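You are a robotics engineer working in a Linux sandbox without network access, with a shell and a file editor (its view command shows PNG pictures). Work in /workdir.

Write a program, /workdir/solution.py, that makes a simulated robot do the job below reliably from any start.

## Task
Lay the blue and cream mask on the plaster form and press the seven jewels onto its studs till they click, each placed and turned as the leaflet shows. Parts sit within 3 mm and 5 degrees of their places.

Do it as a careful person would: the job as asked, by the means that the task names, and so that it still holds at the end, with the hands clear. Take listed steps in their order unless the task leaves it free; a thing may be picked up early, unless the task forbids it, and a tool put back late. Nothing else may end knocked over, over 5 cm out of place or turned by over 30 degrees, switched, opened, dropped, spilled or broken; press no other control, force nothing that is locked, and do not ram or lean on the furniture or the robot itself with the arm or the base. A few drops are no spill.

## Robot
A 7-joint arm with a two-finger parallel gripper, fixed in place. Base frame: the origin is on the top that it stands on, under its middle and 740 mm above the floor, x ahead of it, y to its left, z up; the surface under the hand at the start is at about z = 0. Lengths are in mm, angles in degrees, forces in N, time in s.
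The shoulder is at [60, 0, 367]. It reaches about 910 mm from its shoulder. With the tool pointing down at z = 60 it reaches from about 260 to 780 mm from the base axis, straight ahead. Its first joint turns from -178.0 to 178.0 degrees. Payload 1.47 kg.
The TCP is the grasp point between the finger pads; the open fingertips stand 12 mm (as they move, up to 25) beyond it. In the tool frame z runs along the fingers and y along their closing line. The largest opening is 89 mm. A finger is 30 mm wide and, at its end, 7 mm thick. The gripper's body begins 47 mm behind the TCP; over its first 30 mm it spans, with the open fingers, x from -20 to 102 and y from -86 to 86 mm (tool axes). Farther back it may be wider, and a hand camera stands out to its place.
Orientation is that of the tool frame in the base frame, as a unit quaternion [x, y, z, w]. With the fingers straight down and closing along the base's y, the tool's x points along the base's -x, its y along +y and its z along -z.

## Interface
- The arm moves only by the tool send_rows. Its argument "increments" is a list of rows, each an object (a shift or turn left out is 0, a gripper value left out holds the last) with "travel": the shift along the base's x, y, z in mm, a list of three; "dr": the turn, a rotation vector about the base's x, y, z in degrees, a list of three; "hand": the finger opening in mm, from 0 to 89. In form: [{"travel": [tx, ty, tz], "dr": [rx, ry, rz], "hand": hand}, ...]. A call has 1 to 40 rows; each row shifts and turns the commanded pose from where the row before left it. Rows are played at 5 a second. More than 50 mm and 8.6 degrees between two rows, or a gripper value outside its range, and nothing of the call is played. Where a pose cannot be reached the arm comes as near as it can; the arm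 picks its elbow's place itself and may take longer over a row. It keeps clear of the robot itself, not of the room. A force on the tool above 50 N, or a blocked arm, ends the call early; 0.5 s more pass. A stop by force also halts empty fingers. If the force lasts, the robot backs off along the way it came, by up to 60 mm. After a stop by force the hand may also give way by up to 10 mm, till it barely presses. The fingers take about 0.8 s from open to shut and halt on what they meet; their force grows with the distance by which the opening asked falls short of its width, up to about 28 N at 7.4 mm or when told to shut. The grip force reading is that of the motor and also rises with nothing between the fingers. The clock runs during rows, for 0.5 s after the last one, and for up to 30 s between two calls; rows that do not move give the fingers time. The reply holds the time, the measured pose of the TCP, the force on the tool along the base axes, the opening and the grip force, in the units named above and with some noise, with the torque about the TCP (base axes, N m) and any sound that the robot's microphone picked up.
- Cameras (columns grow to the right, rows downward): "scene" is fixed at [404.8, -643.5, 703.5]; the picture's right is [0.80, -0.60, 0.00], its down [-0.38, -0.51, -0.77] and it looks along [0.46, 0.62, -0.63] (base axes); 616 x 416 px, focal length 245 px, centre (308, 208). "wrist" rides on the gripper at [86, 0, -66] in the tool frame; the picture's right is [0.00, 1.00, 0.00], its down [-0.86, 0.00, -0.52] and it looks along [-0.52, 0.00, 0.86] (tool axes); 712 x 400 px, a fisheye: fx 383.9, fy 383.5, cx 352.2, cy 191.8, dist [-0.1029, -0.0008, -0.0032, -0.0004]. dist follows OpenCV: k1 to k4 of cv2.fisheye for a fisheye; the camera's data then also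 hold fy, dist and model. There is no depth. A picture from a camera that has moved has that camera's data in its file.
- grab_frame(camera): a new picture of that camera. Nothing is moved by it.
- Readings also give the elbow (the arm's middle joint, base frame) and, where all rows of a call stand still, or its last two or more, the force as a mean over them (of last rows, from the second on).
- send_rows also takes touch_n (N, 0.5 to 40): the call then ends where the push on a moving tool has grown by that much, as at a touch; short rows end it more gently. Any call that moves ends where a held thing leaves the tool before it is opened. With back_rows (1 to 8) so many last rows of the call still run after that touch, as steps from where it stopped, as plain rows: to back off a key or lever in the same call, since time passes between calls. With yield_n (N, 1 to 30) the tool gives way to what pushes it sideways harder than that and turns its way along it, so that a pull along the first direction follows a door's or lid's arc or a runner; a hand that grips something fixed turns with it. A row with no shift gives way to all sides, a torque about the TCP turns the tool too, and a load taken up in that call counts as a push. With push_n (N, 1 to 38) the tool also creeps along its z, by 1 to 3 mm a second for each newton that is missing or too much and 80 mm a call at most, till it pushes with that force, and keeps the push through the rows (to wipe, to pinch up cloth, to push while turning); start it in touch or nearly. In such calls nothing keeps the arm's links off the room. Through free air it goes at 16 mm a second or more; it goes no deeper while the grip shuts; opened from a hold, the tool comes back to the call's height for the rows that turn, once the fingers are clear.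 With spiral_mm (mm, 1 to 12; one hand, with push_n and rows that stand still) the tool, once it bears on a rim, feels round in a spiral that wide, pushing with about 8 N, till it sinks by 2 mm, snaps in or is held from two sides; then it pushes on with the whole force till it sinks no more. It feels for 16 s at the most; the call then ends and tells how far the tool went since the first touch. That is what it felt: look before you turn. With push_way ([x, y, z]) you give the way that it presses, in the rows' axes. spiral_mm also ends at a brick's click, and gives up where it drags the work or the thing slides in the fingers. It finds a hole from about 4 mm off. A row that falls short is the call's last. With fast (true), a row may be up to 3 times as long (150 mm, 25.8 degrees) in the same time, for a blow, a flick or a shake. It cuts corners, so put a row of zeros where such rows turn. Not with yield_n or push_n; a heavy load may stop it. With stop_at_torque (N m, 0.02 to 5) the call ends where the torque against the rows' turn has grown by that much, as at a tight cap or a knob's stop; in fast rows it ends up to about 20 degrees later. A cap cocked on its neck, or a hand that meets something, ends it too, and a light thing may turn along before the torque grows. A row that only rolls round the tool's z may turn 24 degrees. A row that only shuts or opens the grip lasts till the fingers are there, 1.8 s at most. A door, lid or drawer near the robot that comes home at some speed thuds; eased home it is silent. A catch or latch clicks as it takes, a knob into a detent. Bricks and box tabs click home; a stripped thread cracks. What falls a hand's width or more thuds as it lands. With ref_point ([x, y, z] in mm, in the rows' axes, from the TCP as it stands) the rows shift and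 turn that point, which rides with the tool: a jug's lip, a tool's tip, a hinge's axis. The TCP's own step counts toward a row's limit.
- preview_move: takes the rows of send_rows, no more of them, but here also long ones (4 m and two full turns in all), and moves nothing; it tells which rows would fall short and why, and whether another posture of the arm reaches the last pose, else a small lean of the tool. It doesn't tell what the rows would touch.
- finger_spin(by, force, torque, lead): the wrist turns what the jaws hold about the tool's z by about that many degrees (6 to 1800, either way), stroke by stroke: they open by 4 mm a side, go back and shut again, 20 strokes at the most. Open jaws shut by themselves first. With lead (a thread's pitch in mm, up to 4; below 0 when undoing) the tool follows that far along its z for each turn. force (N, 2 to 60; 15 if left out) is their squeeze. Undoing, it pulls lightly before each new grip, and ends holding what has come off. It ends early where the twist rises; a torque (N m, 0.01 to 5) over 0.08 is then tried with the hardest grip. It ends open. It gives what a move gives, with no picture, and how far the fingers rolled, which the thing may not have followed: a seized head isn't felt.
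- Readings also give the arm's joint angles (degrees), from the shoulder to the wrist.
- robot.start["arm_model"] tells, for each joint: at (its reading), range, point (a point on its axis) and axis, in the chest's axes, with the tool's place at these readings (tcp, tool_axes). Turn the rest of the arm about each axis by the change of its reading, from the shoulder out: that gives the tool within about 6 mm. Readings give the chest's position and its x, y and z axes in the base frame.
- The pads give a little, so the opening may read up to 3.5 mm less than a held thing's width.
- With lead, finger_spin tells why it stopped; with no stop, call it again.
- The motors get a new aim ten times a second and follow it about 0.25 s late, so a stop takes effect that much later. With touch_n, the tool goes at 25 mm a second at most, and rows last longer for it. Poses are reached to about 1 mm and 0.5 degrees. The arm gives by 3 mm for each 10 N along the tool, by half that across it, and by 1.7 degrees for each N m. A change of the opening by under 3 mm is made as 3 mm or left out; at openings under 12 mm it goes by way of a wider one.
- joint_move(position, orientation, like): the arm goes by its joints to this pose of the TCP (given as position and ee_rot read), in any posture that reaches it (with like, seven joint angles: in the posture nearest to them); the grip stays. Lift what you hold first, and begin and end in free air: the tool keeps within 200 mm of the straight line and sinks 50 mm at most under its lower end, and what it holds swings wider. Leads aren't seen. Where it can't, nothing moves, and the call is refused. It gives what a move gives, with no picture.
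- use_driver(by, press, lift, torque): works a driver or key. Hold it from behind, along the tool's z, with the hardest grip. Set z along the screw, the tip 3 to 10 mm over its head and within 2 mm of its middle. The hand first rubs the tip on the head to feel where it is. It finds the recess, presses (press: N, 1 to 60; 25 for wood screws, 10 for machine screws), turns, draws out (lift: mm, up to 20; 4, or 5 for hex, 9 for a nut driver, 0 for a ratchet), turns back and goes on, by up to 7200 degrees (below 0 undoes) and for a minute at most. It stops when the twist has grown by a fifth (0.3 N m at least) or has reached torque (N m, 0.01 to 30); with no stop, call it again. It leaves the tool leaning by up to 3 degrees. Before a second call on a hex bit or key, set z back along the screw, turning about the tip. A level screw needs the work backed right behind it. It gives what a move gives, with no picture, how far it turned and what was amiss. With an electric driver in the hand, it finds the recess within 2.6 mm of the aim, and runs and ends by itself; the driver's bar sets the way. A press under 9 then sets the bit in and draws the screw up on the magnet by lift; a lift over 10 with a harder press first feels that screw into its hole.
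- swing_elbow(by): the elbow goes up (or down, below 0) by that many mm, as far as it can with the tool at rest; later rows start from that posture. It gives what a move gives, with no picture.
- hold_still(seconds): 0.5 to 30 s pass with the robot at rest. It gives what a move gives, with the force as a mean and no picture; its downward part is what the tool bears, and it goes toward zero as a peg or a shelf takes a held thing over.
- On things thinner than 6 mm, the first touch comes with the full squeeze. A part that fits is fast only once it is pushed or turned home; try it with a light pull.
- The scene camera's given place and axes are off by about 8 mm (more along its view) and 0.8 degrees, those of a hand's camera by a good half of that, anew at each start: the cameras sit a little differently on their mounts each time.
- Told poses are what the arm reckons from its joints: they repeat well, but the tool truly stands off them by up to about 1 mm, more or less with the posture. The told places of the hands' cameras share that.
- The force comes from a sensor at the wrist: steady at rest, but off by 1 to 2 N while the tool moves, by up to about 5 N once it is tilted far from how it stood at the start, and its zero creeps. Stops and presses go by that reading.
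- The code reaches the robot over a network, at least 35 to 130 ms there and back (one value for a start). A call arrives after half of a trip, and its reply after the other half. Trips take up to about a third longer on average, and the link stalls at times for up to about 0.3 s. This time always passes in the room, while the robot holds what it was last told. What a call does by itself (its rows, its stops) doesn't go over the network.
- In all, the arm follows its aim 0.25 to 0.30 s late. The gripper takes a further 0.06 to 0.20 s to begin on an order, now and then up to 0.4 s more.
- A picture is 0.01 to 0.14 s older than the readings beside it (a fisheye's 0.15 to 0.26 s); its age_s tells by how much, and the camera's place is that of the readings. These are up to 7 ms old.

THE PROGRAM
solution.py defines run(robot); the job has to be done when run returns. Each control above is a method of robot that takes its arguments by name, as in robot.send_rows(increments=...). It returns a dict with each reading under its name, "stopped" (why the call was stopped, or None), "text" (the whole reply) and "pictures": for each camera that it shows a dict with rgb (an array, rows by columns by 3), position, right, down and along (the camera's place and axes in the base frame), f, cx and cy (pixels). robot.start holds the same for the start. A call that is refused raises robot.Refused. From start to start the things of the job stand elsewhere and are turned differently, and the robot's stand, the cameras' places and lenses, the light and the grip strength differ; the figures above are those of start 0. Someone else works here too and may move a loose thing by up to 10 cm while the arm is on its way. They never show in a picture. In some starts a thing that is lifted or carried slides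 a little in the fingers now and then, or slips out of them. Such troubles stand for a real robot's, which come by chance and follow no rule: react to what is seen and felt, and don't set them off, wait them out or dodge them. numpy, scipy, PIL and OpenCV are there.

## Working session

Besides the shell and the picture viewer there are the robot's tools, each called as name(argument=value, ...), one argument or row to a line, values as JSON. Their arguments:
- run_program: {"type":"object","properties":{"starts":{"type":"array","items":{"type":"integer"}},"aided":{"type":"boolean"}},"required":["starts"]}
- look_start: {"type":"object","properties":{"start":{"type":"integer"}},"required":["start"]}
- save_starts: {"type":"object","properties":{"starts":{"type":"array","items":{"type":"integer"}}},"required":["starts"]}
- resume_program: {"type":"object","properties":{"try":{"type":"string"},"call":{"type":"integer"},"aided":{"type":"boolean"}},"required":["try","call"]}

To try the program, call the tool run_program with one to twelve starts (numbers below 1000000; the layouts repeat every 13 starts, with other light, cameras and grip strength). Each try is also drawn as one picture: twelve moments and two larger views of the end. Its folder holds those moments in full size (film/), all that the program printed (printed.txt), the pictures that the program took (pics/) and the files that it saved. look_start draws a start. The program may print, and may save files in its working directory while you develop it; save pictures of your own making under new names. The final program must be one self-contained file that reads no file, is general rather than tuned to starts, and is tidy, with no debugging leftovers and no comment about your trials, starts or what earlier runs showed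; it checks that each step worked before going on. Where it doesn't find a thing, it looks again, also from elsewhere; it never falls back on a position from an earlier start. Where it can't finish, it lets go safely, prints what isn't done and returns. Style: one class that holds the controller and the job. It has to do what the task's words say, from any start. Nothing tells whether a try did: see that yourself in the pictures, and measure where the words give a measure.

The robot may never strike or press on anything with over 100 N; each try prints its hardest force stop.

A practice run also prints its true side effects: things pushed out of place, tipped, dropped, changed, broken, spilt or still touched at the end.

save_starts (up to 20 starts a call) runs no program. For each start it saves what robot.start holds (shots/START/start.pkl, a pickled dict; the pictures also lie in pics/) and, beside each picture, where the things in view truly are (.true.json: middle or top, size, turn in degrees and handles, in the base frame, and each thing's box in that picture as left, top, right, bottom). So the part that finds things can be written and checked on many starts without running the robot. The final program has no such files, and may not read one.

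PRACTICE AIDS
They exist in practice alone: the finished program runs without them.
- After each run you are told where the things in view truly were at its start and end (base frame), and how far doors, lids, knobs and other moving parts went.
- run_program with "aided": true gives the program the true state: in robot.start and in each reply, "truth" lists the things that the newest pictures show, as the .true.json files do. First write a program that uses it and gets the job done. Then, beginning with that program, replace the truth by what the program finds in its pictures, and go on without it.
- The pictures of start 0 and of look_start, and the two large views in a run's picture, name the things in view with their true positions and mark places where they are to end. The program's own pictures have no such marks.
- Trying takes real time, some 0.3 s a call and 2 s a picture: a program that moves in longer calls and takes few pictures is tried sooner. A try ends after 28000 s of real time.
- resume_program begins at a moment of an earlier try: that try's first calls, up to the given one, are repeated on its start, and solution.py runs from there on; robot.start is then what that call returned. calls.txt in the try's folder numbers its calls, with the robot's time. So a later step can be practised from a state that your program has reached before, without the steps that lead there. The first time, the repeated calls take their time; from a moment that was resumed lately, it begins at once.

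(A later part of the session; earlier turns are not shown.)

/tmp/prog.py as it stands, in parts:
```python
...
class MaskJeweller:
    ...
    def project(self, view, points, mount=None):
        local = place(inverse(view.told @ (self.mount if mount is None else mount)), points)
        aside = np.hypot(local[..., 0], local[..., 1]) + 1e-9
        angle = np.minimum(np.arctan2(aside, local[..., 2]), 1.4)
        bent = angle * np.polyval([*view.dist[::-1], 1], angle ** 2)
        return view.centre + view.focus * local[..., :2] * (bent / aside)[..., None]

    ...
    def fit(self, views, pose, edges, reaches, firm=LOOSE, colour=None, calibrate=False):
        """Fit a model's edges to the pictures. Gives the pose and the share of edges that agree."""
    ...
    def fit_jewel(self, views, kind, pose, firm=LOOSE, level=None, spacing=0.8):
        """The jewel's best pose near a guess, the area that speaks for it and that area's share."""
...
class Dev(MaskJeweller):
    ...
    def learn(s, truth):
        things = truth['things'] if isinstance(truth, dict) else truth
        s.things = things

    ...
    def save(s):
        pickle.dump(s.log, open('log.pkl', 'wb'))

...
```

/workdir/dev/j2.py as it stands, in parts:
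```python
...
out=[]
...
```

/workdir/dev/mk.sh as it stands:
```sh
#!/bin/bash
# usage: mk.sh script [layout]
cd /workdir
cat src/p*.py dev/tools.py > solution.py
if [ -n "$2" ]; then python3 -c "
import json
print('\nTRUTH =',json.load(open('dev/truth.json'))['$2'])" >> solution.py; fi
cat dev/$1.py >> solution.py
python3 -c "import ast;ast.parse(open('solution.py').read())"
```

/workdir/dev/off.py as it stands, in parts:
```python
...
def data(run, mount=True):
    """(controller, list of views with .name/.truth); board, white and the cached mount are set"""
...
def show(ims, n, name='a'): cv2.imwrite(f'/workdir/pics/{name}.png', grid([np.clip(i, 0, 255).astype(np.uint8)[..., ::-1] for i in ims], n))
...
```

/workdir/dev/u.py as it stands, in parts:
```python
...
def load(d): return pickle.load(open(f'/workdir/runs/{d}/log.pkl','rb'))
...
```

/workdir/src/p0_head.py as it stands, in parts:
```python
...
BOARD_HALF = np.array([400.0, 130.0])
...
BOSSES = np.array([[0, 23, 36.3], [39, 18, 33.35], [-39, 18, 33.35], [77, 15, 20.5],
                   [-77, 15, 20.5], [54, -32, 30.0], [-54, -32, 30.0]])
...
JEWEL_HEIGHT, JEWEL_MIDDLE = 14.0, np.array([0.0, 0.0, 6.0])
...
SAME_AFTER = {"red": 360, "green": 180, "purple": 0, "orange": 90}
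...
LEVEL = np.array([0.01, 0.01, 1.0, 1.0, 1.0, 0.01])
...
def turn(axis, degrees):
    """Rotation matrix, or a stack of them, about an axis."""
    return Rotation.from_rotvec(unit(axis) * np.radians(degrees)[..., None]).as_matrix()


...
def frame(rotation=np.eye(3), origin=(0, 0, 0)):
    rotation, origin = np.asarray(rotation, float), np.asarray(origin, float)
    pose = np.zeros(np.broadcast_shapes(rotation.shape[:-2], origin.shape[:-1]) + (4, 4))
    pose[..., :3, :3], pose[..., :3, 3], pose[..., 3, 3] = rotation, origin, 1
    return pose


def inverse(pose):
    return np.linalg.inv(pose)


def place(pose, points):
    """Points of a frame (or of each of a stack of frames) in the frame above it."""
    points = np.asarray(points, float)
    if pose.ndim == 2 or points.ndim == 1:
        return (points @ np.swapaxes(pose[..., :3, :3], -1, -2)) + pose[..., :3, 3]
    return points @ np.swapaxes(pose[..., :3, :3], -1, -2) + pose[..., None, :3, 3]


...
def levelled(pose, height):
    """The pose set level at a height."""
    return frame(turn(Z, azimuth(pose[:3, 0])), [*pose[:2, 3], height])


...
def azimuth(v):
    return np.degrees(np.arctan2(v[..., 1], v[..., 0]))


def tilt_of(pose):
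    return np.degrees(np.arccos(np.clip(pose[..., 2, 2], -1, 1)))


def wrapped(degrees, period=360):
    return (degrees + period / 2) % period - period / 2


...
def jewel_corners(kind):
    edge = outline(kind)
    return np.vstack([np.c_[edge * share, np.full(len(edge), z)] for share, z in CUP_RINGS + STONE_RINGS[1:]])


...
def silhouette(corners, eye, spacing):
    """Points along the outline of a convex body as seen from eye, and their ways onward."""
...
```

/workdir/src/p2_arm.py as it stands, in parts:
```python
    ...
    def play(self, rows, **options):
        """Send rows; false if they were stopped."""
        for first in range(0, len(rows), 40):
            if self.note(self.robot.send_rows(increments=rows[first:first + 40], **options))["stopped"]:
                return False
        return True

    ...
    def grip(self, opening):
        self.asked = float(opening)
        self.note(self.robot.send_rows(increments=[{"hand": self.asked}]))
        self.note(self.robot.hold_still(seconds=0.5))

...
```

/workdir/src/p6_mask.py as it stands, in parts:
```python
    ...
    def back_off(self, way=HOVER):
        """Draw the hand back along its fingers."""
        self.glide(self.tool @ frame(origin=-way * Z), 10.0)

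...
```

```bash
cd /workdir && cat runs/018_start3/printed.txt | cut -c1-220; ls runs/018_start3
```

```text
[2|1] elbow_astray 197 [ -91.   42.  105.  120.  -41.   77. -150.]
[4|1] straighten 
[7|2] elbow_astray 142 [-22. -60. -27. 161. -39.  48.  29.]
[9|2] straighten 
[27|8] find_form [ 595.1 -157.8    9.5] yaw -84.8 tilt 0.1
[36|11] identify green [ 496.5 -242.4    7.8] yaw 7.8 tilt 0.5 share 0.75 views 3
[39|12] elbow_astray 119 [ -76.   49.   43.  108.  -12.   56. -126.]
[45|14] identify purple [ 466.  -172.9    8.3] yaw -2.0 tilt 1.1 share 0.63 views 3
[54|17] identify green [ 358.5 -243.5    8.1] yaw 60.7 tilt 0.1 share 0.76 views 3
[63|20] identify red [ 290.2 -303.     8.3] yaw 121.2 tilt 0.5 share 0.65 views 3
[66|21] elbow_astray 102 [  8.  28. -48. 146. -15.  29. 129.]
[72|23] identify orange [ 207.4 -303.     8.4] yaw 69.1 tilt 0.5 share 0.72 views 3
[81|26] identify orange [ 259.7 -381.3    8.2] yaw 31.7 tilt 0.1 share 0.72 views 3
[84|27] elbow_astray 136 [ 10.  51. -48. 115.  11.  39. 103.]
[86|27] straighten 
[92|29] identify purple [ 369.6 -380.7    8.4] yaw 2.9 tilt 0.3 share 0.65 views 3
[98|31] elbow_astray 221 [ -24.   65.   17.   77. -122.   49.  134.]
[100|31] straighten 
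[103|32] find_mask [ 819.5 -332.6    8.8] yaw -23.2 tilt 0.2 rel seat [194.2 206.2 -13.9] [ 0.1  0.1 61.7]
[103|32] plan_mask (np.float64(0.0), 77.5, np.float64(6.0))
[106|33] measure_mask NONE
[116|36] measure_mask NONE
[116|36] find_mask [ 879.7 -310.3    9.4] yaw -22.4 tilt 0.4 rel seat [177.4 268.2 -13.2] [-0.3  0.1 62.4]
[116|36] plan_mask (np.float64(20.0), 77.5, np.float64(11.0))
[116|36] elbow_astray 254 [ -31.   65.   26.   81. -129.   54.  132.]
[118|36] straighten 
[121|37] measure_mask moved [-0.  -0.7 -0.2] [ 0.  -0.   0.1] 0.95
[126|37] take True want 77.5 got 76.8
[133|38] measure_mask moved [ 1.9 -0.1 -0.9] [0.4 0.1 0.2] 0.92
[141|38] elbow_astray 115 [ 48.  49. -46. 116. -13.  32. 108.]
[150|41] find_mask [ 597.1 -157.7   23.1] yaw -84.9 tilt 0.4 rel seat [ 0.1  0.4 -0.1] [-0.3 -0.3 -0.1]
[162|42] take True want 20.9 got 20.7
[171|44] measure_mask moved [ 0.3  0.5 -0. ] [0.1 0.  0.1] 0.86
[171|44] slide 0.6 [ 0. -2.] 0.10 0.14 ['[ 2.8  0.7 20.6] y-105 t0'] ['[ 3.2  1.6 20.7] y-104 t0']
[180] press True [ 0.1 -0.7 -2.1] F[-1.  1.  0.] -> [-0.2 -1.2 -0.6] F[-1.  0.  5.] [-0.2  0.4  0.2] click at 19
[189|46] find_mask [ 597.2 -157.7   21.9] yaw -85.0 tilt 0.2 rel seat [-0.6 -0.1 -1.4] [-0.1 -0.  -0.2]
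[201|47] take True want 17.0 got 16.7
[210|49] measure_mask moved [ 0.1 -0.6  0.1] [-0.  -0.1  0.2] 0.69
[210|49] slide 0.3 [ 0. -1.] 0.26 0.27 ['[ 0.3  0.3 22.7] y-3 t0'] ['[ 0.2 -0.1 22.7] y-2 t0']
[221] press True [-0.2 -0.2 -3.3] F[-0.  0.  0.] -> [-0.1 -0.5 -1.8] F[0. 1. 5.] [ 0.7 -0.3  0. ] click at 28
[230|51] find_mask [ 596.9 -158.4   23.7] yaw -85.2 tilt 0.4 rel seat [0.2 0.4 1.3] [-0.7 -0.3 -0.5]
[242|52] take True want 17.0 got 16.7
[251|54] measure_mask moved [ 0.3 -0.1 -0.1] [ 0.1 -0.1 -0. ] 0.69
[251|54] slide 0.0 [0. 0.] 0.18 0.18 ['[-1.5 -0.6 22.1] y-180 t0'] ['[-0.8 -0.7 21.4] y-180 t0']
[260] press True [ 0.2 -0.8 -1.8] F[-0.  0.  0.] -> [-5.5 -0.7  3.5] F[-1.  1.  6.] [-0.   0.1 -0.2] click at 19
[269|56] find_mask [ 596.8 -158.6   23.8] yaw -85.2 tilt 0.4 rel seat [-0.5  0.4 -0.1] [-0.4 -0.3 -0. ]
[281|57] take True want 19.0 got 18.7
[290|59] measure_mask moved [ 1.1  0.8 -0. ] [ 0.  0. -0.] 0.60
[290|59] slide 0.5 [-1. -1.] 0.16 0.16 ['[-3.3 -0.2 20. ] y-3 t0'] ['[-4.4 -1.1 19.6] y-3 t0']
[301] press True [-0.6 -0.1 -1.5] F[-1.  1.  0.] -> [-1.2  0.1  2.7] F[-1.  0.  5.] [ 0.2 -0.   0.1] click at 28
[310|61] find_mask [ 596.8 -158.5   23.8] yaw -85.4 tilt 0.5 rel seat [-1.6 -0.5 -0.2] [-0.4 -0.3 -0.3]
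[322|62] take True want 19.0 got 18.7
[331|64] measure_mask moved [ 0.7 -0.7 -0.2] [ 0.1 -0.1 -0.1] 0.72
[331|64] slide 0.3 [1. 0.] 0.12 0.12 ['[ 2.6 -0.5 20.7] y48 t0'] ['[ 2.3 -0.6 21.4] y49 t1']
[342] press True [-1.2 -0.5  0.4] F[-1.  2.  2.] -> [-4.5 -0.3  7.6] F[-1.  1.  5.] [ 0.7  0.7 -0.4] click at 28
[348|65] elbow_astray 120 [ 45.  39. -51. 122.  -2.  24.  81.]
[351|66] find_mask [ 596.9 -158.4   23.3] yaw -85.2 tilt 0.5 rel seat [-1.1  1.1 -0.6] [-0.3 -0.1  0.3]
[363|67] take True want 16.0 got 16.3
[372|69] measure_mask moved [ 0.5  1.  -0.2] [ 0.1 -0.1 -0.1] 0.67
[372|69] slide 0.7 [-2. -1.] 0.36 0.40 ['[ 2.3  0.1 20.6] y-0 t0'] ['[ 2.2  0.  20.4] y1 t0']
[383] press True [ 0.5  0.2 -4.6] F[-1.  0. -0.] -> [ 1.7 -1.   2.2] F[-0. -1.  4.] [-0.4  0.7  0.2] click at 28
[392|71] find_mask [ 597.4 -158.2   23.9] yaw -85.3 tilt 0.3 rel seat [-0.9 -0.3  0.4] [ 0.2 -0.3 -0. ]
[404|72] take True want 16.0 got 16.3
[413|74] measure_mask moved [ 0.5  0.5 -0.2] [ 0.  -0.1 -0.1] 0.63
[413|74] slide 0.0 [0. 0.] 0.21 0.21 ['[ 3.8  0.6 21.1] y-90 t0'] ['[ 4.   0.2 20.5] y-90 t0']
[422] press True [ 0.2 -1.5  0.4] F[-2.  2.  3.] -> [-0.2 -5.6  6.2] F[ 0. -0.  3.] [0.2 0.4 0.3] click at 19
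[431|76] find_mask [ 597.3 -158.3   22.3] yaw -85.3 tilt 0.1 rel seat [-0.7 -0.3 -1.7] [-0.6 -0.5 -0.1]
DONE
calls.txt
film
film.png
log.pkl
pics
printed.txt
solution.py
```

```bash
cd /workdir && sed -n 245,290p src/p0_head.py; head -50 runs/018_start3/calls.txt | cut -c1-200; python3 -c "
import json
T=json.load(open('dev/truth.json'))
for t in T['3']: print(t)"
```

```text
    """Tool poses whose pads meet the contacts that far aside of their middle and behind their tips."""
    on_pad = np.c_[aside, 0 * aside, fingertip(widths) - depth]
    return frame(rotations, contacts - np.einsum("nij,nj->ni", rotations, on_pad))


def jewel_corners(kind):
    edge = outline(kind)
    return np.vstack([np.c_[edge * share, np.full(len(edge), z)] for share, z in CUP_RINGS + STONE_RINGS[1:]])


def jewel_skin(kind, spacing):
    """Patches of a jewel's surface: their middles, their areas as vectors, and which are stone."""
    edge = outline(kind)
    edge = np.vstack([np.linspace(a, b, int(np.linalg.norm(b - a) / spacing + 0.5) or 1, endpoint=False)
                      for a, b in zip(edge, np.roll(edge, -1, 0))])
    profile = np.array([(0.3, 0.0), *CUP_RINGS, *STONE_RINGS[1:], (0.0, JEWEL_HEIGHT)])
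    rings = np.vstack([np.linspace(a, b, int(np.hypot(*(b - a) * [9, 1]) / spacing) + 1, endpoint=False)
                       for a, b in zip(profile, profile[1:])] + [profile[-1]])
    net = np.array([np.c_[edge * share, np.full(len(edge), z)] for share, z in rings])
    onward = np.roll(net, -1, 1)
    middles = ((net + onward)[1:] + (net + onward)[:-1]).reshape(-1, 3) / 4
    areas = np.cross(onward[1:] - net[:-1], net[1:] - onward[:-1]).reshape(-1, 3) / 2
    return middles, areas, middles[:, 2] > CUP_RINGS[-1][1]


def sample(image, pixels):
    """An image's values between its pixels; 0 outside it."""
    pixels = np.asarray(pixels, np.float32)
    flat = pixels.reshape(-1, 2)
    flat = np.resize(flat, (len(flat) // 1000 + 1, 1000, 2))
    values = cv2.remap(image, flat, None, cv2.INTER_LINEAR).reshape(-1, *image.shape[2:])
    return values[:pixels.size // 2].reshape(pixels.shape[:-1] + image.shape[2:])


def floor_grid(pose, half, cell):
    """Rows and columns of points on the table, along a pose's axes."""
    x, y = np.meshgrid(*(np.arange(-reach, reach + 1, cell) for reach in half))
    return place(levelled(pose, 0), np.stack([x, y, 0 * x], -1))


def best_spot(layers, floor, stencil, radius, yaws):
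    """The level pose where a stencil fits the layers best, and its score in square mm."""
    across, down = floor[0, 1] - floor[0, 0], floor[1, 0] - floor[0, 0]
    cell = np.linalg.norm(across)
    steps = np.arange(-int(radius / cell), int(radius / cell) + 1)
    offsets = steps[None, :, None] * across + steps[:, None, None] * down
1 0.8 s send_rows
2 1.8 s hold_still
3 3.0 s send_rows
4 9.1 s joint_move
5 12.4 s send_rows
6 13.5 s hold_still
7 13.5 s grab_frame
8 14.5 s send_rows
9 16.4 s joint_move
10 18.8 s send_rows
11 19.9 s hold_still
12 19.9 s grab_frame
13 21.7 s send_rows
14 22.7 s hold_still
15 22.8 s grab_frame
16 27.5 s send_rows
17 28.6 s hold_still
18 28.6 s grab_frame
19 32.9 s send_rows
20 33.9 s hold_still
21 34.0 s grab_frame
22 42.0 s send_rows
23 43.0 s hold_still
24 43.1 s grab_frame
25 45.8 s send_rows
26 46.8 s hold_still
27 46.8 s grab_frame
28 49.4 s send_rows
29 50.4 s hold_still
30 50.5 s grab_frame
31 55.1 s send_rows
32 56.1 s hold_still
33 56.1 s grab_frame
34 59.6 s send_rows
35 60.6 s hold_still
36 60.7 s grab_frame
37 64.2 s send_rows
38 65.3 s hold_still
39 65.3 s grab_frame
40 70.1 s send_rows
41 71.1 s hold_still
42 71.2 s grab_frame
43 74.6 s send_rows
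44 75.7 s hold_still
45 75.7 s grab_frame
46 79.3 s send_rows
47 80.3 s hold_still
48 80.3 s grab_frame
49 84.9 s send_rows
50 86.0 s hold_still
{'name': 'plaster face form', 'centre': [596.0, -157.0, 37.0], 'size': [190.0, 106.0, 55.0], 'yaw': -85.0, 'tilt': 0, 'foot_top_z': [9.0, 64.0], 'box': [148, 99, 321, 216]}
{'name': 'blue and cream mask', 'centre': [820.0, -333.0, 32.0], 'size': [190.0, 94.0, 47.0], 'yaw': -23.0, 'tilt': 0, 'foot_top_z': [9.0, 56.0], 'box': [124, 236, 194, 319]}
{'name': 'red teardrop jewel', 'centre': [287.0, -305.0, 16.0], 'size': [21.0, 30.0, 14.0], 'yaw': 122.0, 'tilt': 0, 'foot_top_z': [9.0, 23.0], 'box': [99, -78, 132, -46]}
{'name': 'green pointed jewel', 'centre': [497.0, -242.0, 16.0], 'size': [28.0, 17.0, 14.0], 'yaw': 6.0, 'tilt': 0, 'foot_top_z': [9.0, 23.0], 'box': [147, 67, 166, 93]}
{'name': 'green pointed jewel', 'centre': [359.0, -243.0, 16.0], 'size': [28.0, 17.0, 14.0], 'yaw': 61.0, 'tilt': 0, 'foot_top_z': [9.0, 23.0], 'box': [136, -42, 165, -18]}
{'name': 'purple round jewel', 'centre': [467.0, -172.0, 16.0], 'size': [19.0, 19.0, 14.0], 'yaw': -20.0, 'tilt': 0, 'foot_top_z': [9.0, 23.0], 'box': [196, 36, 217, 57]}
{'name': 'purple round jewel', 'centre': [370.0, -381.0, 16.0], 'size': [19.0, 19.0, 14.0], 'yaw': -9.0, 'tilt': 0, 'foot_top_z': [9.0, 23.0], 'box': [64, -2, 83, 21]}
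{'name': 'orange square jewel', 'centre': [208.0, -303.0, 16.0], 'size': [16.0, 16.0, 14.0], 'yaw': -112.0, 'tilt': 0, 'foot_top_z': [9.0, 23.0], 'box': [110, -120, 141, -94]}
{'name': 'orange square jewel', 'centre': [260.0, -381.0, 16.0], 'size': [16.0, 16.0, 14.0], 'yaw': -56.0, 'tilt': 0, 'foot_top_z': [9.0, 23.0], 'box': [67, -70, 92, -43]}
{'name': 'jewel project board', 'centre': [576.0, -284.0, 5.0], 'size': [800.0, 260.0, 9.0], 'yaw': -177.0, 'tilt': 0, 'foot_top_z': [0.0, 9.0], 'box': [-9, -177, 319, 349]}
{'name': 'jewel leaflet', 'centre': [538.0, -566.0, 133.0], 'size': [420.0, 193.0, 265.0], 'yaw': -178.0, 'tilt': 0, 'foot_top_z': [0.0, 265.0], 'box': [-11, 6, 215, 431]}
```

```bash
cd /workdir && sed -n 405,428p runs/018_start3/calls.txt | cut -c1-200; sed -n 250,264p runs/018_start3/calls.txt; sed -n 331,345p runs/018_start3/calls.txt; cat dev/u.py; cat dev/py
```

```text
405 649.4 s hold_still
406 649.5 s grab_frame
407 651.0 s send_rows
408 655.2 s send_rows
409 656.0 s send_rows
410 656.8 s send_rows
411 657.5 s send_rows
412 658.6 s hold_still
413 658.6 s grab_frame
414 660.0 s send_rows
415 660.8 s send_rows
416 661.6 s send_rows
417 662.3 s send_rows
418 664.9 s send_rows
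419 667.1 s send_rows
420 669.3 s send_rows
421 670.8 s send_rows
422 672.4 s send_rows
423 673.4 s send_rows
424 674.4 s hold_still
425 675.8 s send_rows
426 678.2 s send_rows
427 679.3 s hold_still
428 679.3 s grab_frame
250 419.3 s hold_still
251 419.4 s grab_frame
252 420.7 s send_rows
253 421.5 s send_rows
254 422.3 s send_rows
255 423.1 s send_rows
256 425.5 s send_rows
257 427.7 s send_rows
258 429.9 s send_rows
259 431.4 s send_rows
260 433.0 s send_rows
261 434.4 s send_rows
262 435.4 s hold_still
263 436.8 s send_rows
264 438.9 s send_rows
331 537.1 s grab_frame
332 538.5 s send_rows
333 539.4 s send_rows
334 540.2 s send_rows
335 540.9 s send_rows
336 543.3 s send_rows
337 545.5 s send_rows
338 547.6 s send_rows
339 549.8 s send_rows
340 551.6 s send_rows
341 553.2 s send_rows
342 554.8 s send_rows
343 556.8 s send_rows
344 557.8 s hold_still
345 559.4 s send_rows
import pickle,cv2,numpy as np
def grid(l,n):
    h=max(i.shape[0] for i in l); w=max(i.shape[1] for i in l)
    l=[cv2.copyMakeBorder(i,0,h-i.shape[0],0,w-i.shape[1],0) for i in l]
    while len(l)%n: l=l+[np.zeros_like(l[0])]
    return np.vstack([np.hstack(l[i:i+n]) for i in range(0,len(l),n)])
def up(i,f): return cv2.resize(np.ascontiguousarray(i),None,fx=f,fy=f,interpolation=cv2.INTER_CUBIC)
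def load(d): return pickle.load(open(f'/workdir/runs/{d}/log.pkl','rb'))
def flip(l): return l['pic']['rgb'][::-1,::-1,::-1]
def proj(pic,P):
    Q=(np.asarray(P,float)-pic['position'])@np.array([pic['right'],pic['down'],pic['along']]).T
    r=np.hypot(Q[...,0],Q[...,1])+1e-9; th=np.arctan2(r,Q[...,2]); k=pic['dist']; t2=th*th
    d=th*(1+t2*(k[0]+t2*(k[1]+t2*(k[2]+t2*k[3]))))/r
    return np.stack([pic['cx']+pic['f']*d*Q[...,0],pic['cy']+pic['fy']*d*Q[...,1]],-1)
def crop(l,P,h,f):
    u=proj(l['pic'],P); return up(cv2.getRectSubPix(l['pic']['rgb'],(2*h,2*h),tuple(map(float,u)))[::-1,::-1,::-1],f)
#!/bin/bash
cd /workdir; PYTHONPATH=/workdir:$PYTHONPATH python3 "$@"
```

```bash
cd /workdir && cat > dev/y1.py <<'EOF'


def run(robot):
    s = Dev(robot); home = s.tool
    def tell(tag):
        r = s.reply
        o = robot.grab_frame(camera='wrist'); s.learn(o['truth'])
        s.log.append(dict(name=tag, pic=o['pictures']['wrist'], truth=s.things, tool=s.tool, opening=s.opening))
        near = [t for t in s.things if 'mask' in t['name'] or 'form' in t['name'] or ('jewel' in t['name'] and np.linalg.norm(t['centre'] - s.tool[:3, 3]) < 35)]
        print(tag, (s.tool[:3, 3] - home[:3, 3]).round(1), 'F', r['contact_force'], 'T', r['ft_torque'], r.get('heard'), 'w', s.opening, [(t['centre'], t['yaw'], t['tilt']) for t in near])
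    tell('start')
    for f, n in ((10, 8), (19, 8), (28, 8), (38, 8), (28, 5), (19, 5), (10, 5), (3, 5)):
        s.play([{}] * n, push_n=f, yield_n=1); tell('push%d' % f)
    s.grip(s.opening + 5); tell('open')
    s.back_off(); tell('back')
    s.save()
EOF
dev/mk.sh y1
```

```text
(no output)
```

resume_program(
  try="018_start3",
  call=418,
  aided=true,
)

```text
start 3: the program ran to its end; ended at 685 s after 22 calls; force stops 0; side effects: none; picture: runs/019_start3/film.png
truly, at the start (base frame, mm): plaster face form middle [596.0, -157.0, 37.0], turned -85.0 degrees; blue and cream mask middle [820.0, -333.0, 32.0], turned -23.0 degrees; red teardrop jewel middle [287.0, -305.0, 16.0], turned 122.0 degrees; green pointed jewel middle [497.0, -242.0, 16.0], turned 6.0 degrees; green pointed jewel middle [359.0, -243.0, 16.0], turned 61.0 degrees; purple round jewel middle [467.0, -172.0, 16.0], turned -20.0 degrees; purple round jewel middle [370.0, -381.0, 16.0], turned -9.0 degrees; orange square jewel middle [208.0, -303.0, 16.0], turned -112.0 degrees; orange square jewel middle [260.0, -381.0, 16.0], turned -56.0 degrees; jewel project board middle [576.0, -284.0, 5.0], turned -177.0 degrees
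truly, at the end (base frame, mm): plaster face form middle [596.0, -158.0, 37.0], turned -85.0 degrees; blue and cream mask middle [598.0, -158.0, 46.0], turned -85.0 degrees; red teardrop jewel middle [624.0, -155.0, 67.0], turned -85.0 degrees; green pointed jewel middle [619.0, -195.0, 64.0], turned -88.0 degrees; green pointed jewel middle [613.0, -117.0, 64.0], turned 95.0 degrees; purple round jewel middle [619.0, -233.0, 51.0], turned -89.0 degrees; purple round jewel middle [607.0, -80.0, 51.0], turned -37.0 degrees; orange square jewel middle [562.0, -107.0, 61.0], turned -86.0 degrees; orange square jewel middle [571.0, -214.0, 61.0], turned 4.0 degrees; jewel project board middle [576.0, -284.0, 5.0], turned -177.0 degrees
start [0. 0. 0.] F [-1.6, 1.8, 3.1] T [0.08, -0.12, 0.03] None w 16.3 [([596.0, -157.0, 37.0], -85.0, 2), ([598.0, -157.0, 47.0], -85.0, 2), ([562.0, -106.0, 60.0], -86.0, 1)]
push10 [-0.5  3.9 -4. ] F [-0.9, 0.7, 8.0] T [0.02, -0.12, 0.02] None w 16.3 [([596.0, -155.0, 37.0], -85.0, 6), ([598.0, -154.0, 47.0], -85.0, 6), ([561.0, -102.0, 56.0], -86.0, 1)]
push19 [-0.6  4.  -5. ] F [-1.4, 0.0, 18.3] T [0.04, -0.12, 0.02] None w 16.3 [([596.0, -155.0, 37.0], -85.0, 6), ([598.0, -154.0, 47.0], -85.0, 6), ([561.0, -102.0, 56.0], -86.0, 2)]
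push28 [-0.7  4.3 -7.6] F [-2.5, -0.4, 28.1] T [-0.13, -0.14, 0.02] snap w 16.7 [([596.0, -155.0, 37.0], -85.0, 6), ([598.0, -154.0, 47.0], -85.0, 6), ([561.0, -101.0, 55.0], -86.0, 5)]
push38 [-0.6  4.7 -8.3] F [-1.6, 0.4, 37.6] T [-0.24, -0.16, 0.05] None w 16.7 [([596.0, -155.0, 37.0], -85.0, 6), ([598.0, -154.0, 47.0], -85.0, 6), ([561.0, -101.0, 55.0], -86.0, 6)]
push28 [-0.5  4.8 -8.3] F [-1.3, -0.6, 31.0] T [-0.23, -0.26, 0.0] None w 16.7 [([596.0, -155.0, 37.0], -85.0, 6), ([598.0, -153.0, 47.0], -85.0, 6), ([561.0, -101.0, 55.0], -86.0, 5)]
push19 [-0.3  4.7 -8.2] F [0.8, 0.0, 20.1] T [-0.25, -0.27, -0.03] None w 16.7 [([596.0, -155.0, 37.0], -85.0, 6), ([598.0, -154.0, 47.0], -85.0, 6), ([561.0, -101.0, 55.0], -86.0, 5)]
push10 [-0.1  4.6 -8.1] F [0.9, -0.6, 10.7] T [-0.19, -0.24, 0.03] None w 16.7 [([596.0, -155.0, 37.0], -85.0, 6), ([598.0, -154.0, 47.0], -85.0, 6), ([562.0, -101.0, 55.0], -86.0, 5)]
push3 [-0.1  4.5 -7.9] F [-1.0, -0.5, 5.4] T [-0.18, -0.25, 0.04] None w 16.7 [([596.0, -155.0, 37.0], -85.0, 6), ([598.0, -154.0, 47.0], -85.0, 6), ([561.0, -101.0, 55.0], -86.0, 5)]
open [-0.2  5.2 -6.7] F [-1.8, 1.2, 2.2] T [-0.02, -0.1, 0.01] None w 21.8 [([596.0, -156.0, 37.0], -85.0, 4), ([598.0, -155.0, 47.0], -85.0, 4), ([562.0, -103.0, 57.0], -86.0, 4)]
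back [-2.5  6.3 29.1] F [-0.6, 0.1, -0.5] T [-0.03, -0.09, 0.01] None w 22.1 [([596.0, -158.0, 37.0], -85.0, 0), ([598.0, -158.0, 46.0], -85.0, 0)]
```

```bash
cd /workdir
cat dev/j2.py; dev/py - <<'EOF'
from dev.off import *
for n in range(13):
    T=TR[str(n)]
    b=[t for t in T if 'board' in t['name']][0]; f=[t for t in T if 'form' in t['name']][0]
    B=frame(turn(Z,b['yaw']),[*b['centre'][:2],0]); F=frame(turn(Z,f['yaw']),[*f['centre'][:2],0])
    P=place(inverse(B)@F,BOSSES); out=np.max(np.abs(P[:,:2])-BOARD_HALF,1)
    print(n,'form in board',(inverse(B)@F)[:2,3].round(),'yaw',wrapped(f['yaw']-b['yaw']),'tilt',f['tilt'],'studs beyond edge',out.round())
EOF
```

```text
from dev.off import *
import time
out=[]
for run in (sys.argv[1:] or RUNS):
    s,V=data(run)
    names=[]
    for v in V:
        if v.name.startswith('{') and v.name not in names: names.append(v.name)
    for n in names:
        t=json.loads(n); vs=[v for v in V if v.name==n]
        c=np.array(t['centre'],float)
        live=[u for u in vs[0].truth if u['name']==t['name'] and np.linalg.norm(np.subtract(u['centre'],c))<3]
        if not live: print(run,t['name'],'absent'); continue
        t0=time.time()
        m=s.jewel_near(vs,c+[5,-4,0],24)
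        j=s.identify(vs,m); k,p,sh=j.kind,j.pose,j.share
        cc=place(p,[0,4.5 if k=='red' else 0,7])
        per=SAME_AFTER[k]
        second=max([f.score for f in s.fits if f.kind!=k]+[0])
        print(run[4:],t['name'][:6],k[:3],len(vs),'d',cc-c,'tilt %3d %5.1f'%(t['tilt'],tilt_of(p)),'yaw %5.1f'%(wrapped(azimuth(p[:3,0])-t['yaw'],per) if per else 0),'share %.2f'%sh,'lead %.0f'%(max(f.score for f in s.fits)-second),'low %.1f'%place(p,jewel_corners(k))[:,2].min(),'%.1fs'%(time.time()-t0))
        out.append((run,n,k,p,j.level))
if len(sys.argv)<2: pickle.dump(out,open('dev/cache/jewels.pkl','wb'))
0 form in board [ 21. -46.] yaw 48.0 tilt 0 studs beyond edge [ -99. -125.  -67. -109.  -37. -103.  -22.]
1 form in board [  40. -135.] yaw -81.0 tilt 5 studs beyond edge [  2.  41. -36.  79. -73.  64. -43.]
2 form in board [  48. -116.] yaw -149.0 tilt 0 studs beyond edge [  5.  21. -19.  38. -41. -14. -69.]
3 form in board [ -27. -126.] yaw 92.0 tilt 0 studs beyond edge [ -3. -43.  35. -81.  73. -59.  49.]
4 form in board [  0. -36.] yaw 0.0 tilt 0 studs beyond edge [-117. -112. -112. -109. -109.  -62.  -62.]
5 form in board [ 42. -64.] yaw -77.0 tilt 0 studs beyond edge [ -71.  -32. -108.    6. -116.   -6. -111.]
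6 form in board [ 15. -57.] yaw 42.0 tilt 0 studs beyond edge [ -91. -113.  -61. -124.  -33.  -86.  -14.]
7 form in board [  1. -36.] yaw 0.0 tilt 0 studs beyond edge [-117. -112. -112. -109. -109.  -62.  -62.]
8 form in board [-27. -16.] yaw 164.0 tilt 0 studs beyond edge [ -92. -107.  -86. -121.  -78. -100. -130.]
9 form in board [-48. -42.] yaw -83.0 tilt 0 studs beyond edge [ -91.  -51. -129.  -13.  -94.  -30. -123.]
10 form in board [  0. -36.] yaw 0.0 tilt 0 studs beyond edge [-117. -112. -112. -109. -109.  -62.  -62.]
11 form in board [ -1. -36.] yaw 0.0 tilt 0 studs beyond edge [-117. -112. -112. -109. -109.  -62.  -62.]
12 form in board [   0. -147.] yaw -71.0 tilt 4 studs beyond edge [ 10.  48. -26.  85. -61.  79. -24.]
```

```bash
cd /workdir && cat > dev/j5.py <<'EOF'
from dev.off import *
import time
J=pickle.load(open('dev/cache/jewels.pkl','rb'))
res=[]
for run in RUNS:
    s,V=data(run)
    ft=[t for t in s.T if 'form' in t['name']][0]
    f0=wrapped(azimuth(s.form[:3,0])-ft['yaw']) if s.form is not None else np.nan
    for r,n,k,p,level in J:
        if r!=run or k=='purple' or tilt_of(p)>12: continue
        t=json.loads(n); vs=[v for v in V if v.name==n]
        if t['tilt']>3: continue
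        per=SAME_AFTER[k]; e=lambda q: wrapped(azimuth(q[:3,0])-t['yaw'],per)
        a=s.fit_jewel(vs,k,levelled(p,level),10*LEVEL).pose
        C=jewel_corners(k)
        edges=lambda eye:(*silhouette(C,eye,1.0),None)
        b,ag=s.fit(vs,a,edges,(3,2,2),np.array([.01,.01,.01,3,3,.01]))
        singles=[e(s.fit([v],b,edges,(2,2),np.array([.01,.01,3,3,3,.01]))[0]) for v in vs]
        print(run[4:],k,'form %.1f'%f0,'region %.1f edge %.1f'%(e(a),e(b)),'agree %.2f'%ag,(b-a)[:3,3].round(1),np.round(singles,1))
        res.append((list(SAME_AFTER).index(k),f0,e(a),e(b)))
R=np.array(res)
for i in (0,1,3):
    r=R[R[:,0]==i]; print(i,len(r),'mean',np.nanmean(r[:,1:],0),'sd',np.nanstd(r[:,1:],0),'rel',np.nanstd(r[:,2:]-r[:,1:2],0))
EOF
dev/py dev/j5.py
```

```text
start13 green form -0.4 region 1.7 edge -1.6 agree 0.69 [-0.2 -0.  -0.8] [-5.8 -1.8  1.6]
start13 green form -0.4 region 1.0 edge -1.5 agree 0.59 [ 0.6 -0.3 -0.9] [-4.9  0.1 -1.2]
start13 orange form -0.4 region -1.5 edge -2.4 agree 0.57 [ 0.6 -0.3 -1. ] [-2.2 -1.3 -0.9]
start13 orange form -0.4 region -0.6 edge 0.4 agree 0.63 [-0.5 -0.3 -0.7] [-0.9 -0.6  0.1]
start1 red form 0.0 region 1.6 edge -0.8 agree 0.70 [ 0.2  0.1 -1.7] [-0.3 -2.5 -0.6]
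start1 green form 0.0 region 0.9 edge 3.4 agree 0.70 [ 0.4 -0.2 -0.4] [5.9 2.5 3. ]
start1 green form 0.0 region -0.3 edge -1.8 agree 0.66 [ 0.4  0.3 -2.3] [-4.8 -1.2 -1.8]
start1 orange form 0.0 region -0.9 edge 0.2 agree 0.79 [ 0.4  0.5 -0.3] [0.1 0.6 0.2]
start1 orange form 0.0 region -1.5 edge 0.6 agree 0.72 [ 0.6 -0.3 -0.9] [3.1 0.2 0.6]
start2 red form 0.5 region 0.6 edge 0.2 agree 0.68 [ 0.2  0.3 -1.8] [ 0.4  1.3 -0.4]
start2 green form 0.5 region -0.1 edge 1.9 agree 0.72 [ 0.3  0.1 -1.5] [2.3 1.8 1.5]
start2 orange form 0.5 region -0.3 edge -0.9 agree 0.60 [-0.1 -0.3 -0.2] [-0.7 -0.1 -0.3]
start16 red form 0.1 region 0.3 edge 0.4 agree 0.59 [ 0.1  0.2 -1.2] [1.2 0.4 1. ]
start16 green form 0.1 region 0.0 edge -0.4 agree 0.71 [ 0.   0.2 -1.4] [ 3.6  2.4 -0.5]
start16 green form 0.1 region -0.0 edge -1.2 agree 0.72 [ 0.1 -0.  -1.6] [-3.2 -1.  -1.4]
start16 orange form 0.1 region -1.3 edge -1.1 agree 0.80 [ 0.4  0.1 -1.3] [-0.1 -0.3 -4.1]
start16 orange form 0.1 region -5.7 edge 0.4 agree 0.76 [-0.  -0.1 -1.3] [-3.4  0.3 -0.4]
start17 red form -0.1 region 0.2 edge 0.9 agree 0.56 [-0.2  0.3 -1.2] [2.3 1.3 0.8]
start17 green form -0.1 region -0.2 edge -0.1 agree 0.85 [-0.   0.3 -1.2] [ 0.3 -0.3 -0.3]
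start17 green form -0.1 region -2.0 edge -0.3 agree 0.69 [-0.5  0.1 -1.7] [-2.5 -1.6  1.5]
start17 orange form -0.1 region -0.0 edge -1.7 agree 0.82 [-0.3  0.3 -1.3] [-1.8 -1.2 -2. ]
start17 orange form -0.1 region -2.1 edge 0.2 agree 0.70 [-0.1 -0.  -1.7] [-0.9  1.6 -0.2]
start18 green form 0.2 region 1.8 edge 1.6 agree 0.82 [  3.   -0.5 -11.6] [1.3 0.2 1.3]
start18 orange form 0.2 region -0.6 edge 0.5 agree 0.79 [-0.1 -0.3 -1.3] [-0.6  1.2  0.1]
start18 orange form 0.2 region -0.1 edge 0.5 agree 0.67 [-0.1  0.4 -0.9] [-1.2  0.1  1.5]
start6 red form 0.6 region 0.3 edge 1.9 agree 0.72 [-0.   0.4 -0.8] [1.4 1.4 0.8]
start6 green form 0.6 region 0.9 edge 2.3 agree 0.72 [-0.1 -0.  -0. ] [2.6 2.3 3.6]
start6 green form 0.6 region 1.0 edge 0.5 agree 0.69 [ 0.2 -0.4 -1. ] [-4.1  2.4  0.9]
start6 orange form 0.6 region 0.8 edge 0.8 agree 0.79 [ 0.1 -0.1 -0.1] [-1.6  2.2 -0. ]
start7 red form 0.2 region 0.2 edge 0.5 agree 0.68 [ 0.1 -0.3 -1.4] [ 2.1 -0.   1.2]
start7 green form 0.2 region 0.6 edge 0.6 agree 0.57 [ 0.5 -0.1 -1.6] [4.1 1.  0. ]
start7 orange form 0.2 region -0.6 edge -0.5 agree 0.71 [ 0.3 -0.2 -1. ] [-0.4 -0.9 -0.5]
start7 orange form 0.2 region -0.3 edge 0.1 agree 0.62 [ 0.4  0.1 -0.8] [-11.6   1.5  -0.3]
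start8 red form -0.5 region -2.3 edge 0.1 agree 0.64 [-0.2 -0.2 -2. ] [-1.  -0.5 -0.4]
start8 orange form -0.5 region -0.2 edge -0.9 agree 0.75 [ 0.1 -0.1 -1.7] [-0.4 -1.3 -1.5]
start22 red form 0.2 region 1.3 edge 0.2 agree 0.58 [ 0.1 -0.3 -1.6] [1.1 1.3 1.4]
start22 green form 0.2 region 2.5 edge 3.4 agree 0.59 [-0.3 -0.2 -2.4] [-1.3  5.4  1.3]
start22 green form 0.2 region -1.2 edge 1.8 agree 0.64 [ 0.4 -0.2 -0.7] [0.6 1.7 1.1]
start22 orange form 0.2 region -2.0 edge 0.8 agree 0.64 [-0.   0.6 -0.9] [-0.5 -0.4  0.9]
start22 orange form 0.2 region 1.3 edge 1.4 agree 0.52 [ 0.4 -0.1 -1.3] [1.8 1.3 0.4]
start24 red form -0.4 region 2.8 edge -0.6 agree 0.82 [-0.7  0.2 -0.4] [-0.3 -0.6 -1.4]
start24 green form -0.4 region -0.2 edge -1.5 agree 0.74 [-0.  -0.1 -1.7] [-3.3 -0.1 -3.4]
start24 green form -0.4 region -0.1 edge 1.7 agree 0.73 [-0.3  0.7 -1.3] [4.9 0.9 0. ]
start24 orange form -0.4 region 0.7 edge -1.5 agree 0.87 [-0.1  0.4 -0.8] [-1.2 -1.8  0.3]
start24 orange form -0.4 region -0.2 edge -1.2 agree 0.67 [-0.1  0.6 -0.9] [-0.9  2.4 -0.2]
start12 green form -0.1 region 1.8 edge -3.0 agree 0.88 [  3.1   0.2 -11.7] [-1.7 -4.2 -2.4]
start12 green form -0.1 region -0.7 edge -0.5 agree 0.79 [-0.   0.1 -0.9] [ 1.1  1.3 -2.3]
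start12 orange form -0.1 region -0.6 edge -1.7 agree 0.73 [-0.4 -0.6 -1.1] [ 0.5 -0.3 -2.9]
start12 orange form -0.1 region 0.3 edge -0.7 agree 0.68 [-0.4  0.2 -1.4] [-1.3  0.3 -0.9]
0 9 mean [0.08 0.54 0.32] sd [0.36 1.28 0.77] rel [1.3  0.66]
1 19 mean [0.04 0.4  0.28] sd [0.31 1.1  1.8 ] rel [1.1  1.66]
3 21 mean [ 0.01 -0.73 -0.32] sd [0.3  1.41 1.01] rel [1.45 0.88]
```

```bash
cd /workdir && cat > dev/j6.py <<'EOF'
from dev.off import *
J=pickle.load(open('dev/cache/jewels.pkl','rb'))
ims=[]
for run in ['016_start13','016_start1','016_start22','015_start24']:
    s,V=data(run)
    c=0
    for r,n,k,p,level in J:
        if r!=run or k not in ('green','red') or tilt_of(p)>12: continue
        c+=1
        if c>2: break
        vs=[v for v in V if v.name==n]
        for v in vs[:3]:
            u=np.round(s.project(v,place(p,JEWEL_MIDDLE)))
            ims.append(up(cv2.getRectSubPix(np.float32(v.rgb),(81,81),tuple(map(float,u))),3))
show(ims,6)
EOF
dev/py dev/j6.py
```

```text
(no output)
```

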